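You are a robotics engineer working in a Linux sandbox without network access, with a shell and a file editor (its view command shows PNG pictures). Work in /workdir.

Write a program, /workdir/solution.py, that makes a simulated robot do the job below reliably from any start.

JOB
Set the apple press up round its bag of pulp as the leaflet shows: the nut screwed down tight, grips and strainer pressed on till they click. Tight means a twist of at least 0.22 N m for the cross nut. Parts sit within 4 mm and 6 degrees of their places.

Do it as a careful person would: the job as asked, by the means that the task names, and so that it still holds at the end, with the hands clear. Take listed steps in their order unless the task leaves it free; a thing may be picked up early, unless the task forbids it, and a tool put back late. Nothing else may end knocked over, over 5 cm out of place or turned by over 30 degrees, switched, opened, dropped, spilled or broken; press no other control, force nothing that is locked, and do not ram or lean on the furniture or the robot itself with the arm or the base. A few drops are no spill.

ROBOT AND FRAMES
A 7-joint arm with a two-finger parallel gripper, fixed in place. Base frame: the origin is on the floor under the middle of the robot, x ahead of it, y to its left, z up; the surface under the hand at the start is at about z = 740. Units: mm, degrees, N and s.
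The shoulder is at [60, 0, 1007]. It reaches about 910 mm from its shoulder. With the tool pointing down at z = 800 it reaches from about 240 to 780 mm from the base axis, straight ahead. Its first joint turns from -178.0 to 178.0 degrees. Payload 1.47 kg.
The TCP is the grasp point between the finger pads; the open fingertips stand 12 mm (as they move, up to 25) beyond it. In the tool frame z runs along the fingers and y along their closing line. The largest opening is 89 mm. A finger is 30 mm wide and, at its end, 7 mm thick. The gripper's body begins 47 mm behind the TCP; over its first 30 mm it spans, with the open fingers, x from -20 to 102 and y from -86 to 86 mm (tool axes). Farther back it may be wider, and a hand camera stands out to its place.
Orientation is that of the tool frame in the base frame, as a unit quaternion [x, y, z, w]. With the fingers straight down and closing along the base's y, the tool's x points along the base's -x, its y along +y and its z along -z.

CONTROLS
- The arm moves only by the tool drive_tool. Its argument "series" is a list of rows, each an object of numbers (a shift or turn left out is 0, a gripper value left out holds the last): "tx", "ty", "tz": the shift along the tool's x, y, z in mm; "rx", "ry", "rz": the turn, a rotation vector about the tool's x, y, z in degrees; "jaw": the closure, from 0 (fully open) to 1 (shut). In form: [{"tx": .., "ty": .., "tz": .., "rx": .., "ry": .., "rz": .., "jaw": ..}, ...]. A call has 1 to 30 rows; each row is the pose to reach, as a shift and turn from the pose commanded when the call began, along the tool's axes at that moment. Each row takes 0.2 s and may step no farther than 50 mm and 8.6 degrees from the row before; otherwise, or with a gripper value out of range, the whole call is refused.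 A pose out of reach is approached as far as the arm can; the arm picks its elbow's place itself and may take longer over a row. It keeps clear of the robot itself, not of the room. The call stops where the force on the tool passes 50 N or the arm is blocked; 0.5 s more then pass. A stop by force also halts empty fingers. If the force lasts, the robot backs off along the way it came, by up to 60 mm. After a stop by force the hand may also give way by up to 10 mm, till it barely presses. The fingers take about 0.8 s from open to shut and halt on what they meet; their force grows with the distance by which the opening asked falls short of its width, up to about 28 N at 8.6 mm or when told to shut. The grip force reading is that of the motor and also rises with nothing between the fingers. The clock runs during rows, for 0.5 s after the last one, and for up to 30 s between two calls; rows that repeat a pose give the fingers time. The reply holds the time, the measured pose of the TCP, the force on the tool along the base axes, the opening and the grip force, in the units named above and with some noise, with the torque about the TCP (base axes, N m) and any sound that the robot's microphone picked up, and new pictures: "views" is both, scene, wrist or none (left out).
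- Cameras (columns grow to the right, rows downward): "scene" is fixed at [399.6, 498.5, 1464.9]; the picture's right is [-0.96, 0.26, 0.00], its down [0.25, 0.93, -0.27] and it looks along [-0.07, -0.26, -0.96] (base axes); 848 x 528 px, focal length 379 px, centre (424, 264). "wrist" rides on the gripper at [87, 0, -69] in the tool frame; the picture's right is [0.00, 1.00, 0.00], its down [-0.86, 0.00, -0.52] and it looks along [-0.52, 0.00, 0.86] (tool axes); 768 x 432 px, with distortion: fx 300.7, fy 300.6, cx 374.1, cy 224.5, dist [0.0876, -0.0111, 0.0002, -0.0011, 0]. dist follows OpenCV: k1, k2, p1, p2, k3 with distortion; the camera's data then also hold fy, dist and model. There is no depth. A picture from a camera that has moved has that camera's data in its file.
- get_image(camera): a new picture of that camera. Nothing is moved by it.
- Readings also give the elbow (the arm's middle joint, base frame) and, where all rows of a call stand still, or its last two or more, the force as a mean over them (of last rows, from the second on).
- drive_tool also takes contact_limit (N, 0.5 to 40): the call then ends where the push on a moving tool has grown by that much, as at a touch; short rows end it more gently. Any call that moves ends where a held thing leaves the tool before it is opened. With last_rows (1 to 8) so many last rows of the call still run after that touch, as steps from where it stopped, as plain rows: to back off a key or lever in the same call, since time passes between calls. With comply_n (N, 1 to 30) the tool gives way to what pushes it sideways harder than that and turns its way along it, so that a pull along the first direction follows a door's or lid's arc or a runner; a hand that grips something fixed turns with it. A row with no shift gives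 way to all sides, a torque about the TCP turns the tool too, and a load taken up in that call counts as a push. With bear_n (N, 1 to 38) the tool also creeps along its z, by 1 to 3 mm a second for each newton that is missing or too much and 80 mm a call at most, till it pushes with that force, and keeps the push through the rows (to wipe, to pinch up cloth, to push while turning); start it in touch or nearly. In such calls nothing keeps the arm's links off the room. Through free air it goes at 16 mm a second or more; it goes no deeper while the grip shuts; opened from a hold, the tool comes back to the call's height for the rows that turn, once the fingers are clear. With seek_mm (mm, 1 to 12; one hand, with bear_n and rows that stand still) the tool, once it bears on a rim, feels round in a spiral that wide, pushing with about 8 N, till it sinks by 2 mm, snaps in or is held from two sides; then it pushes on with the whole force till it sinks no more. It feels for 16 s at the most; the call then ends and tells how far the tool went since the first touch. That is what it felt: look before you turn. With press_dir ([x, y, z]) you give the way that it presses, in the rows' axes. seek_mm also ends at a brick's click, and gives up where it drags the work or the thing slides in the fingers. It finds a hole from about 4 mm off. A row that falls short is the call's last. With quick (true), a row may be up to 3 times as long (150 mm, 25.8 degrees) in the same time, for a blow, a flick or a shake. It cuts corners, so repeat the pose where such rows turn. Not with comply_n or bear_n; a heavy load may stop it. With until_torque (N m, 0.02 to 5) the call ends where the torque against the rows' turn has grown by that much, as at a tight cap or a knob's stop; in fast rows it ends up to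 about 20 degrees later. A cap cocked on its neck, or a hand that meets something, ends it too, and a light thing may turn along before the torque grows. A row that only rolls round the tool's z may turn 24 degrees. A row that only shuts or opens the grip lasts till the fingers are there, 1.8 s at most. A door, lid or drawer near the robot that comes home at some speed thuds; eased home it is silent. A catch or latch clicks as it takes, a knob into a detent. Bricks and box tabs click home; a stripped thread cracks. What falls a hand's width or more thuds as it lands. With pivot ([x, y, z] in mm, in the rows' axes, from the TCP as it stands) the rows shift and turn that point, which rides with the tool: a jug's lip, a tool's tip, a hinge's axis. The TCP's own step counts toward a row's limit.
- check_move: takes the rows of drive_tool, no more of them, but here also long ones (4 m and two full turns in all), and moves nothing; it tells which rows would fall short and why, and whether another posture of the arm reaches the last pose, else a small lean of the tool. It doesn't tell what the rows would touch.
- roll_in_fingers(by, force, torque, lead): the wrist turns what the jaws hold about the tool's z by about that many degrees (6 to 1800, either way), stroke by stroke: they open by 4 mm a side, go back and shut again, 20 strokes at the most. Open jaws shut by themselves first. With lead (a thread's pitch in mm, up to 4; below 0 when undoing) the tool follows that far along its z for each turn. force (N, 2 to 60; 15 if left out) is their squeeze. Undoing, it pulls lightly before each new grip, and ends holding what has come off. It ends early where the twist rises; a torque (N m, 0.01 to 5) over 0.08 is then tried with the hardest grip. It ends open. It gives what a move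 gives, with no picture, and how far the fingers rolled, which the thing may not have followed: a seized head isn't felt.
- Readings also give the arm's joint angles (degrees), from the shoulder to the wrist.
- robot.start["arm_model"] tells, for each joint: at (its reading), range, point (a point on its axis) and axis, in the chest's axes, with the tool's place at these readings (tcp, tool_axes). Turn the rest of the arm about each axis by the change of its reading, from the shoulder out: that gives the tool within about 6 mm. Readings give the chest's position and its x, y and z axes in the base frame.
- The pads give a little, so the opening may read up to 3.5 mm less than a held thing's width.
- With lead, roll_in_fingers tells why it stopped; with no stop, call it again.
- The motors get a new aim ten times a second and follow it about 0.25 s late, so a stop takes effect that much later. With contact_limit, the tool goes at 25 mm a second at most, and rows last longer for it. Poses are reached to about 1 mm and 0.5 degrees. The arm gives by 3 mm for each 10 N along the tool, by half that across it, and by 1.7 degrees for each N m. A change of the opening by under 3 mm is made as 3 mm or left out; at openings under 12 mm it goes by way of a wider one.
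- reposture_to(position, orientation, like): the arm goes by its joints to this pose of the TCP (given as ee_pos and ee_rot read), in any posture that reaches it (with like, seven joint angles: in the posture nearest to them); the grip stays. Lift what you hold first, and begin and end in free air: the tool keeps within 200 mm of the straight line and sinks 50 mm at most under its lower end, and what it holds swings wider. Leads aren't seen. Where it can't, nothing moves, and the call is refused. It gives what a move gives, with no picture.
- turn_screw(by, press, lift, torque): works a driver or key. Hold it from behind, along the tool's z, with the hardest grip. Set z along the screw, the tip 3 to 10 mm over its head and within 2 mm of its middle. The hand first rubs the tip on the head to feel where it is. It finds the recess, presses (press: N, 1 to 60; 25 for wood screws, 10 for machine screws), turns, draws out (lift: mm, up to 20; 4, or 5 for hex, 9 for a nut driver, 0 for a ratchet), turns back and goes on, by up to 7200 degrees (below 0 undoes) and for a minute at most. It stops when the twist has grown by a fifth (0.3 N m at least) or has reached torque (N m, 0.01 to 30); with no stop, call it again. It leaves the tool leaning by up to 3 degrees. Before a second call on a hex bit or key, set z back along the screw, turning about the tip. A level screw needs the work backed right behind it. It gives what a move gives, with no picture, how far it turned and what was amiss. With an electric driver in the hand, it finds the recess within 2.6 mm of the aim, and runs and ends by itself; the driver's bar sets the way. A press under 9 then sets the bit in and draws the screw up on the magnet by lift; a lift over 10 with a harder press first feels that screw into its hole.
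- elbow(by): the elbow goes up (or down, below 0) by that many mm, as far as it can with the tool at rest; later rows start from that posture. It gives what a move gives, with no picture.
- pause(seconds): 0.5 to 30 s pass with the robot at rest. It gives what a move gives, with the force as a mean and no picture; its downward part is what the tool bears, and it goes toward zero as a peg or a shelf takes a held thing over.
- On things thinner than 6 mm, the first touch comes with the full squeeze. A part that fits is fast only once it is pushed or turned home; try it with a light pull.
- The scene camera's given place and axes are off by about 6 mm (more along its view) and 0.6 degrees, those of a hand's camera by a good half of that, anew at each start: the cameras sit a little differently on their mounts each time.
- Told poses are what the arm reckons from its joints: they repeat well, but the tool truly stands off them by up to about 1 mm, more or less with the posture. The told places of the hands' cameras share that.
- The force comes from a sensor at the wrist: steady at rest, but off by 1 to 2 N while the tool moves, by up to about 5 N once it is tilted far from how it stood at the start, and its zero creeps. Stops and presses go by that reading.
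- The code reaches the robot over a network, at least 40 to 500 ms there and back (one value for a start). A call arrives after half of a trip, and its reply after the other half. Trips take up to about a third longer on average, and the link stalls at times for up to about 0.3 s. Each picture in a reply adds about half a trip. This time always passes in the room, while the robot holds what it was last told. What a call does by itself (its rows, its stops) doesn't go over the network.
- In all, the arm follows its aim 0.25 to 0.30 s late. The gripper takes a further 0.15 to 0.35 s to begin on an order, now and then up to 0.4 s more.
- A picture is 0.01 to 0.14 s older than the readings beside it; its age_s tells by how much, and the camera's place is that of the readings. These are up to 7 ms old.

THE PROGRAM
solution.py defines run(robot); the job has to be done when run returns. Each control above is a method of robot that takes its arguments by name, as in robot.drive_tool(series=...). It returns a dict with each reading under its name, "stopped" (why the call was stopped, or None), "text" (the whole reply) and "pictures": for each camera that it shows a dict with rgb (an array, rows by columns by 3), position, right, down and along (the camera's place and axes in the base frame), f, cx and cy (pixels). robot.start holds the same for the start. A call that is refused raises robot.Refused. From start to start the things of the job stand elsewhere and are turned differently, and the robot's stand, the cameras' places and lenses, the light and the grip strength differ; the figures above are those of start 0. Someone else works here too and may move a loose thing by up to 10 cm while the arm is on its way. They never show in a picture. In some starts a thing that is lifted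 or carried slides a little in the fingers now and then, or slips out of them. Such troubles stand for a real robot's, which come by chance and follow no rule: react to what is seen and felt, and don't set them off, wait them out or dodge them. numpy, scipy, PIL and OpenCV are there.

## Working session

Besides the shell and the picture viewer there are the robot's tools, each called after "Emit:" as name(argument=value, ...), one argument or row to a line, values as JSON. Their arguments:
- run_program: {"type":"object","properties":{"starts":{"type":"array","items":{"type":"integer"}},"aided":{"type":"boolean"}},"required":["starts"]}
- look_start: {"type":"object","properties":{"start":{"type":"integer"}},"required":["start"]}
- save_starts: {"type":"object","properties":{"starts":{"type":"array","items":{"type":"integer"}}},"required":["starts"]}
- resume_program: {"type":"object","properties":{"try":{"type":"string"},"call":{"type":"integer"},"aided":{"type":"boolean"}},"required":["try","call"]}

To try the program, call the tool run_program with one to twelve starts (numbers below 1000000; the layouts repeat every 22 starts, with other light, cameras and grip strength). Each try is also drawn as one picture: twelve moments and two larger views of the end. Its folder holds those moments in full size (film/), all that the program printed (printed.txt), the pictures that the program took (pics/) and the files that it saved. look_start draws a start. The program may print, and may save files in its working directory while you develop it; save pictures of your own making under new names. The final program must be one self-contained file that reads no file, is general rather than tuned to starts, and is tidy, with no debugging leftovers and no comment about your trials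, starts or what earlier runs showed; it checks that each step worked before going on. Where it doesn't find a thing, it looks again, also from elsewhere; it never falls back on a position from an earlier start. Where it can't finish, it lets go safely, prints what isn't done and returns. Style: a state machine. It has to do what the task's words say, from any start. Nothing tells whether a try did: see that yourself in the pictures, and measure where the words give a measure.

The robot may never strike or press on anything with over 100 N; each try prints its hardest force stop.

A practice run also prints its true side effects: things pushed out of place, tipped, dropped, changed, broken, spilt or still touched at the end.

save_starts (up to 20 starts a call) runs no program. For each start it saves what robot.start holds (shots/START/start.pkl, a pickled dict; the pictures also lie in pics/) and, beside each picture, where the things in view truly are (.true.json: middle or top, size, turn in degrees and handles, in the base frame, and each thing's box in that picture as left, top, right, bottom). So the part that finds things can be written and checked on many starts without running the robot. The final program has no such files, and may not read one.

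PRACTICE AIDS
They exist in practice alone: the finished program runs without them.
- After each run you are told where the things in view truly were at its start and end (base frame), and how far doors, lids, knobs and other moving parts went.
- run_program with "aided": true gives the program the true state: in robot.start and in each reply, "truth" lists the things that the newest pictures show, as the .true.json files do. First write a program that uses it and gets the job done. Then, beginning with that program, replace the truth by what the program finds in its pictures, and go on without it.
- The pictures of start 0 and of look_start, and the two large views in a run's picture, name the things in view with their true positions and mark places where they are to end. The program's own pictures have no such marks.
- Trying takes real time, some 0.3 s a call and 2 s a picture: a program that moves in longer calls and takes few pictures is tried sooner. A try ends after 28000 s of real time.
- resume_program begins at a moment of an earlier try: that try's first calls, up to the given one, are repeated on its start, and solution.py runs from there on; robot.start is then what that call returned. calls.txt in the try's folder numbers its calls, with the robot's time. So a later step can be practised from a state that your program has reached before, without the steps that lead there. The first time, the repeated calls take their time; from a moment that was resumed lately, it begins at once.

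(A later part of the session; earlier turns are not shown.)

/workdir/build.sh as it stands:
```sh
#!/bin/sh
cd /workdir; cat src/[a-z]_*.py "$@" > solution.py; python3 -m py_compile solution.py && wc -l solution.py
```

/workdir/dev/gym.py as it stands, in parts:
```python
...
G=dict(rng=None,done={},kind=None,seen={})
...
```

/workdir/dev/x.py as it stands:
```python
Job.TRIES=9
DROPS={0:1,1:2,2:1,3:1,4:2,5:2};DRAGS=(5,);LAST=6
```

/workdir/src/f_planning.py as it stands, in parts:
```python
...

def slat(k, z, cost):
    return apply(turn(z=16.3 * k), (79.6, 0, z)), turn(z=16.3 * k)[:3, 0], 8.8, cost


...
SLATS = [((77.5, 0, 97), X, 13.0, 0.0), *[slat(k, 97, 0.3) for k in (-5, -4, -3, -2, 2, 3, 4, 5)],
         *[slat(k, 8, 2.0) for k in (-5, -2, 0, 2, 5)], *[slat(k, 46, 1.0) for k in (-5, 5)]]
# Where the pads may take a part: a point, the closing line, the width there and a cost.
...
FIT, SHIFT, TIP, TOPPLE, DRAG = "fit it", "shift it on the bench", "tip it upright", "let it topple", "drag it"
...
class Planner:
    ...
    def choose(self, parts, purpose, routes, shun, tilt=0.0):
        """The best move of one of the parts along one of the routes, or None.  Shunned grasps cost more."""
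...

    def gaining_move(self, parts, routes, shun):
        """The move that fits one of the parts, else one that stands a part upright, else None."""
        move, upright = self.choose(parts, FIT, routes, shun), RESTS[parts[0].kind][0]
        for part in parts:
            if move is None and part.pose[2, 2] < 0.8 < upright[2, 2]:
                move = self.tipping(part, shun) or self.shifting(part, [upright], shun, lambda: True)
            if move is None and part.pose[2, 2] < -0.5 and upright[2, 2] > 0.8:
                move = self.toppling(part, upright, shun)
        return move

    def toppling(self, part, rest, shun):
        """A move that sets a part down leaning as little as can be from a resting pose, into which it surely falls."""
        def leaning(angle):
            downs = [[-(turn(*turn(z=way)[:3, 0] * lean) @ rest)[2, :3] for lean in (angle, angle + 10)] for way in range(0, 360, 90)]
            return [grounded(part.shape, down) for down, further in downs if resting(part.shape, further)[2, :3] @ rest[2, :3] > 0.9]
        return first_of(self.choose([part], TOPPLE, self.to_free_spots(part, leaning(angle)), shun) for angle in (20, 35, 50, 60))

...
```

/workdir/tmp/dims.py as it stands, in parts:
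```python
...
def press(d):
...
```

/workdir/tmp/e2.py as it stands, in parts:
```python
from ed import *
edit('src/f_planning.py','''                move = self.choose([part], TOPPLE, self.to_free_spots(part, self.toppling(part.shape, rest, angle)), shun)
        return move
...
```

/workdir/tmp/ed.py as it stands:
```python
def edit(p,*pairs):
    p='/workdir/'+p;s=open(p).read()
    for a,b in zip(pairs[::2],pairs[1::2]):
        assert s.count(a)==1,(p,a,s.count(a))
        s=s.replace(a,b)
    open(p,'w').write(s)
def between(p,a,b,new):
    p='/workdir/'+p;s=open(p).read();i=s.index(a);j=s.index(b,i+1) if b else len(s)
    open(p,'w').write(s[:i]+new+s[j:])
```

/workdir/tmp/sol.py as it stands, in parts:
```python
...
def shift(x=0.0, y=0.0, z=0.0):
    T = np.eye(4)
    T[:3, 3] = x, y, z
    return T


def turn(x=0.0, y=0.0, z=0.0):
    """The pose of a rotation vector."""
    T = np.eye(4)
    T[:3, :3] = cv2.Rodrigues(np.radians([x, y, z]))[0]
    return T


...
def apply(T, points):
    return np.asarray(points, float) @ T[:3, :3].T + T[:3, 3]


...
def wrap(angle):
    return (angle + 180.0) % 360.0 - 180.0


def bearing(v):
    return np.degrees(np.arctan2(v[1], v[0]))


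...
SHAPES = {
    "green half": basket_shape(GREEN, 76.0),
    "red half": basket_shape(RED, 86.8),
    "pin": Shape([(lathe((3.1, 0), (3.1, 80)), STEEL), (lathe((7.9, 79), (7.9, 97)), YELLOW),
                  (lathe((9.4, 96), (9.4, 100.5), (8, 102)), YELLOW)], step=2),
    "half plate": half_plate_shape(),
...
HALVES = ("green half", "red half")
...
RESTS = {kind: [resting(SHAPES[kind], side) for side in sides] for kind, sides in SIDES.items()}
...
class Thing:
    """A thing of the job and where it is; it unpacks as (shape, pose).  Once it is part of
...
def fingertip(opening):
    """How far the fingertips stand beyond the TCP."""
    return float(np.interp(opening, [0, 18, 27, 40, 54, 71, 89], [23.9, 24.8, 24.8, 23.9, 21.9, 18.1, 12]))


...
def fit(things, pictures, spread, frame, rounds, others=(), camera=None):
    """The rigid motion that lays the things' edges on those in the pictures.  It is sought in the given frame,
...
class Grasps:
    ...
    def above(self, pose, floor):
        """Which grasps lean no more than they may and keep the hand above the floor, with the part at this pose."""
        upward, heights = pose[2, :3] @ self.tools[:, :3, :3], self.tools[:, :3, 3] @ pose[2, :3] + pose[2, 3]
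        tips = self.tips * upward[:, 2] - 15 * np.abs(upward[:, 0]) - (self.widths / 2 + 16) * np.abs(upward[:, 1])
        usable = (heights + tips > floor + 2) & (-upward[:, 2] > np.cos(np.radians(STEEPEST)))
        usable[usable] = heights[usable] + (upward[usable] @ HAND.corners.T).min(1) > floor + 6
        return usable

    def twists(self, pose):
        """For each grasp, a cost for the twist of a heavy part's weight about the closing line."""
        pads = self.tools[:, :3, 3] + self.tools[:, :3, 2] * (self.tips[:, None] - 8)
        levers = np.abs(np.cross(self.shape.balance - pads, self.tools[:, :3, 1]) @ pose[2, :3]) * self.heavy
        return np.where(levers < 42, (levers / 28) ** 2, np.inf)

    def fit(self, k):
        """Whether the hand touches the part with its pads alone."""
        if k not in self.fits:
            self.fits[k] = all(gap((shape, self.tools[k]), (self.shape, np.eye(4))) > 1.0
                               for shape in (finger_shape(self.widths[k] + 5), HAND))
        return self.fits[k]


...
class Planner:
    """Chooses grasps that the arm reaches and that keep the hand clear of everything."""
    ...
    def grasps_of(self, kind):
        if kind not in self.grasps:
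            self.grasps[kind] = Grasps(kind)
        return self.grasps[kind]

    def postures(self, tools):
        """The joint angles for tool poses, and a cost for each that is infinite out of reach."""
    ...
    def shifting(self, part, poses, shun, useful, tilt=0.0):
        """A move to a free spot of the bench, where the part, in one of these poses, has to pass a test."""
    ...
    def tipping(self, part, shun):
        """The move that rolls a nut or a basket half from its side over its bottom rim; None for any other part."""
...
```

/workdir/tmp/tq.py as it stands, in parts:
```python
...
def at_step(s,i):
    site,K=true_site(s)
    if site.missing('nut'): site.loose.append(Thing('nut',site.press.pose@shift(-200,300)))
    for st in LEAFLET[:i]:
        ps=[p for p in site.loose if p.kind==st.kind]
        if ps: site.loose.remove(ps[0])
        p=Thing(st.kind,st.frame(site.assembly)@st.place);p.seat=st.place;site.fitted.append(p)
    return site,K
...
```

```bash
cd /workdir/tmp; pkill -f tq.py; cat > t.py <<'EOF'
from tq import *
site,K=at_step(18,1);site.loose=[]
pl=Planner(site,K);G=pl.grasps_of('red half')
print(len(G.tools),SHAPES['red half'].balance)
P=site.press.pose;b=bearing(apply(P,[-100,330,0])-K.shoulder)
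r=int(sys.argv[1])
for R in (450,600):
    for yaw in range(0,360,45):
        pose=shift(*K.shoulder[:2],740)@turn(z=b)@shift(R)@turn(z=yaw)@RESTS['red half'][r]
        t=Thing('red half',pose);site.loose=[t]
        ok=np.flatnonzero(G.above(pose,740));ok=np.array([k for k in ok if G.fit(k)])
        c=pl.postures(pose@G.tools[ok])[1];tw=G.twists(pose)[ok]
        m=pl.tipping(t,[]);m2=pl.shifting(t,[RESTS['red half'][0]],[],lambda:True)
        f=lambda m:m and (round(m.cost,1),apply(m.tool,[0,0,fingertip(m.width)]).round(),(pose@m.tool)[2,:3].round(2))
        print(R,yaw,'bore',round(wrap(bearing(pose[:3,2])-b)),len(ok),np.isfinite(c).sum(),np.isfinite(c+tw).sum(),'tip',f(m),'up',f(m2),flush=True)
EOF
export OMP_NUM_THREADS=1; (timeout 500 python3 t.py 1 > o1.txt 2>&1 & timeout 500 python3 t.py 2 > o2.txt 2>&1; wait); cat o1.txt o2.txt
```

```text
17280 [50.25 -0.   53.99]
450 0 bore -3 199 163 0 tip (np.float64(5.0), array([ 45., -67., 100.]), array([-0.57, -0.46, -0.68])) up None
450 45 bore 42 199 171 4 tip (np.float64(4.2), array([ 19.,  78., 102.]), array([-0.5 ,  0.1 , -0.86])) up None
450 90 bore 87 199 190 4 tip (np.float64(3.7), array([ 27., -77., 103.]), array([-0.34, -0.2 , -0.92])) up (np.float64(7.6), array([ 62.,  51., 100.]), array([-0.5 ,  0.62, -0.6 ]))
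450 135 bore 132 199 185 5 tip (np.float64(3.9), array([20., 77., 99.]), array([ 0.76, -0.1 , -0.64])) up (np.float64(9.3), array([ 62.,  51., 100.]), array([-0.5 ,  0.62, -0.6 ]))
450 180 bore 177 199 176 7 tip None up (np.float64(8.0), array([ 59., -54.,  99.]), array([ 0.55,  0.69, -0.46]))
450 225 bore -138 199 167 5 tip None up (np.float64(8.9), array([ 59., -54.,  99.]), array([ 0.55,  0.69, -0.46]))
450 270 bore -93 199 195 7 tip (np.float64(3.8), array([ 19., -78., 102.]), array([-0.49, -0.2 , -0.85])) up (np.float64(7.8), array([ 62.,  51., 100.]), array([-0.5 ,  0.62, -0.6 ]))
450 315 bore -48 199 166 3 tip (np.float64(3.5), array([ 20.,  78., 101.]), array([-0.64,  0.1 , -0.76])) up (np.float64(9.2), array([ 59., -54.,  99.]), array([ 0.55,  0.69, -0.46]))
600 0 bore -3 199 99 0 tip None up None
600 45 bore 42 199 103 1 tip None up None
600 90 bore 87 199 98 1 tip (np.float64(3.5), array([ 19.,  78., 102.]), array([-0.5 ,  0.1 , -0.86])) up (np.float64(7.6), array([ 62.,  51., 100.]), array([-0.5 ,  0.62, -0.6 ]))
600 135 bore 132 199 151 7 tip (np.float64(6.3), array([ 62.,  51., 100.]), array([ 0.5 , -0.62, -0.6 ])) up (np.float64(8.7), array([ 62.,  51., 100.]), array([-0.5 ,  0.62, -0.6 ]))
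600 180 bore 177 199 148 7 tip None up (np.float64(7.7), array([ 59., -54.,  99.]), array([ 0.55,  0.69, -0.46]))
600 225 bore -138 199 161 5 tip None up (np.float64(7.8), array([ 62.,  51., 100.]), array([ 0.5 , -0.62, -0.6 ]))
600 270 bore -93 199 91 1 tip None up None
600 315 bore -48 199 116 1 tip (np.float64(3.6), array([ 19., -78., 102.]), array([-0.49, -0.2 , -0.85])) up (np.float64(8.3), array([ 60., -53., 103.]), array([-0.46, -0.69, -0.55]))
17280 [50.25 -0.   53.99]
450 0 bore 180 68 52 24 tip (np.float64(5.1), array([46., 66., 99.]), array([ 0.49, -0.65, -0.58])) up (np.float64(6.7), array([66., 44., 93.]), array([ 0.46, -0.83, -0.31]))
450 45 bore -135 68 52 21 tip (np.float64(3.6), array([32., 73., 93.]), array([ 0.8 , -0.42, -0.43])) up (np.float64(6.4), array([ 66., -44.,  93.]), array([-0.46, -0.83, -0.31]))
450 90 bore -90 68 62 27 tip (np.float64(3.5), array([ 10., -79.,  93.]), array([ 0.87,  0.15, -0.46])) up (np.float64(6.5), array([66., 44., 93.]), array([ 0.46, -0.83, -0.31]))
450 135 bore -45 68 46 15 tip (np.float64(3.6), array([32., 73., 93.]), array([ 0.8 , -0.42, -0.43])) up (np.float64(6.2), array([ 66., -44.,  93.]), array([-0.46, -0.83, -0.31]))
450 180 bore 0 68 46 12 tip (np.float64(4.9), array([ 42., -69., 100.]), array([-0.38, -0.65, -0.66])) up (np.float64(7.5), array([ 60., -54., 100.]), array([-0.24, -0.83, -0.5 ]))
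450 225 bore 45 68 46 15 tip (np.float64(3.7), array([  2.,  80., 103.]), array([-0.53,  0.15, -0.84])) up None
450 270 bore 90 68 62 27 tip (np.float64(3.3), array([ 10., -79.,  93.]), array([ 0.87,  0.15, -0.46])) up (np.float64(6.3), array([66., 44., 93.]), array([-0.46,  0.83, -0.31]))
450 315 bore 135 68 52 21 tip (np.float64(3.6), array([ 32., -73.,  93.]), array([ 0.8 ,  0.42, -0.43])) up (np.float64(6.1), array([ 66., -44.,  93.]), array([ 0.46,  0.83, -0.31]))
600 0 bore 180 68 58 24 tip None up (np.float64(6.4), array([66., 44., 93.]), array([ 0.46, -0.83, -0.31]))
600 45 bore -135 68 54 19 tip None up (np.float64(6.3), array([ 66., -44.,  93.]), array([-0.46, -0.83, -0.31]))
600 90 bore -90 68 47 16 tip (np.float64(3.1), array([10., 79., 93.]), array([ 0.87, -0.15, -0.46])) up (np.float64(6.2), array([ 66., -44.,  93.]), array([-0.46, -0.83, -0.31]))
600 135 bore -45 68 4 4 tip (np.float64(5.9), array([ 60., -54., 100.]), array([-0.24, -0.83, -0.5 ])) up (np.float64(7.5), array([ 60., -54., 100.]), array([-0.24, -0.83, -0.5 ]))
600 180 bore 0 68 4 4 tip None up None
600 225 bore 45 68 4 4 tip None up None
600 270 bore 90 68 47 16 tip None up (np.float64(8.8), array([ 60.,  54., 100.]), array([ 0.24, -0.83, -0.5 ]))
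600 315 bore 135 68 54 19 tip (np.float64(3.4), array([ 10., -79.,  93.]), array([ 0.87,  0.15, -0.46])) up (np.float64(6.0), array([ 66., -44.,  93.]), array([ 0.46,  0.83, -0.31]))
```

```bash
cd /workdir/tmp; python3 - <<'EOF'
from ed import *
edit('src/f_planning.py',
'''def slat(k, z, cost):
    return apply(turn(z=16.3 * k), (79.6, 0, z)), turn(z=16.3 * k)[:3, 0], 8.8, cost
''','''def slat(k, z, cost, hoop=0.0):
    return apply(turn(z=16.3 * k), (79.6 + hoop / 2, 0, z)), turn(z=16.3 * k)[:3, 0], 8.8 + hoop, cost
''',
'''*[slat(k, 46, 1.0) for k in (-5, 5)]]''','''*[slat(k, 30, 0.5, 2.0) for k in (-5, 5)]]''')
between('src/f_planning.py','    def gaining_move(','    def toppling','''    def gaining_move(self, parts, routes, shun):
        """The move that fits one of the parts, else one that stands a part upright, else None."""
        kind, upright = parts[0].kind, RESTS[parts[0].kind][0]
        move = None if kind in HALVES and parts[0].pose[2, 2] < 0.8 else self.choose(parts, FIT, routes, shun)
        for part in parts:
            if move is None and part.pose[2, 2] < 0.8 < upright[2, 2]:
                move = self.tipping(part, shun) or self.shifting(part, [upright], shun, lambda: True)
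            if move is None and part.pose[2, 2] < -0.5 and upright[2, 2] > 0.8:
                move = self.toppling(part, upright, shun)
        return move

''')
EOF
export OMP_NUM_THREADS=1; (timeout 500 python3 t.py 1 > o1.txt 2>&1 & timeout 400 python3 tq.py 2 8 red_half:1 > o2.txt 2>&1; wait); cat o1.txt o2.txt
```

```text
17280 [50.25 -0.   53.99]
450 0 bore -3 801 759 596 tip (np.float64(4.5), array([ 21., -78.,  22.]), array([-0.63, -0.2 , -0.75])) up None
450 45 bore 42 801 764 597 tip (np.float64(3.5), array([21., 78., 22.]), array([-0.64,  0.1 , -0.76])) up None
450 90 bore 87 801 792 606 tip (np.float64(3.0), array([ 21., -78.,  22.]), array([-0.63, -0.2 , -0.75])) up (np.float64(7.6), array([ 62.,  51., 100.]), array([-0.5 ,  0.62, -0.6 ]))
450 135 bore 132 801 752 572 tip (np.float64(3.4), array([13., 79., 16.]), array([ 0.76, -0.1 , -0.64])) up (np.float64(9.3), array([ 62.,  51., 100.]), array([-0.5 ,  0.62, -0.6 ]))
450 180 bore 177 801 665 496 tip None up (np.float64(8.0), array([ 59., -54.,  99.]), array([ 0.55,  0.69, -0.46]))
450 225 bore -138 801 626 464 tip None up (np.float64(8.9), array([ 59., -54.,  99.]), array([ 0.55,  0.69, -0.46]))
450 270 bore -93 801 797 609 tip (np.float64(3.2), array([ 21., -78.,  22.]), array([-0.63, -0.2 , -0.75])) up (np.float64(7.8), array([ 62.,  51., 100.]), array([-0.5 ,  0.62, -0.6 ]))
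450 315 bore -48 801 742 579 tip (np.float64(2.8), array([21., 78., 22.]), array([-0.64,  0.1 , -0.76])) up (np.float64(9.2), array([ 59., -54.,  99.]), array([ 0.55,  0.69, -0.46]))
600 0 bore -3 801 587 488 tip None up None
600 45 bore 42 801 585 483 tip (np.float64(3.5), array([22., 78., 24.]), array([-0.5 ,  0.1 , -0.86])) up None
600 90 bore 87 801 401 304 tip (np.float64(2.8), array([21., 78., 22.]), array([-0.64,  0.1 , -0.76])) up (np.float64(7.6), array([ 62.,  51., 100.]), array([-0.5 ,  0.62, -0.6 ]))
600 135 bore 132 801 511 367 tip (np.float64(6.3), array([ 62.,  51., 100.]), array([ 0.5 , -0.62, -0.6 ])) up (np.float64(8.7), array([ 62.,  51., 100.]), array([-0.5 ,  0.62, -0.6 ]))
600 180 bore 177 801 457 316 tip None up (np.float64(7.7), array([ 59., -54.,  99.]), array([ 0.55,  0.69, -0.46]))
600 225 bore -138 801 537 381 tip None up (np.float64(7.8), array([ 62.,  51., 100.]), array([ 0.5 , -0.62, -0.6 ]))
600 270 bore -93 801 418 328 tip None up None
600 315 bore -48 801 615 500 tip (np.float64(3.0), array([ 21., -78.,  22.]), array([-0.63, -0.2 , -0.75])) up (np.float64(8.3), array([ 60., -53., 103.]), array([-0.46, -0.69, -0.55]))
red half 1 s 18 step 1 [115. 251.] R575 gap16 yaw47  shi2(t32)>1 tip5>0 fit1
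red half 1 s 5 step 1 [111. 400.] R708 gap11 yaw124  shi2(t24)>1 shi9>0 fit1
red half 1 s 10 step 1 [110. 293.] R757 gap16 yaw116  shi8>0 fit3
red half 1 s 19 step 1 [-249.  361.] R440 gap16 yaw-17  shi10>0 fit1
red half 1 s 18 step 1 [ 92. 298.] R572 gap16 yaw-2  shi2(t84)>1 tip4>0 fit2
red half 1 s 1 step 1 [-223.  527.] R609 gap16 yaw163  shi11>0 fit2
red half 1 s 21 step 1 [ 20. 336.] R626 gap9 yaw-101  shi3(t58)>1 shi9>0 fit5
red half 1 s 1 step 1 [ 82. 322.] R698 gap16 yaw120  shi8>0 fit2
```

```bash
cd /workdir; ./build.sh dev/dbg.py dev/gym.py dev/x.py; python3 -c "import solution"
```

```text
2523 solution.py
```

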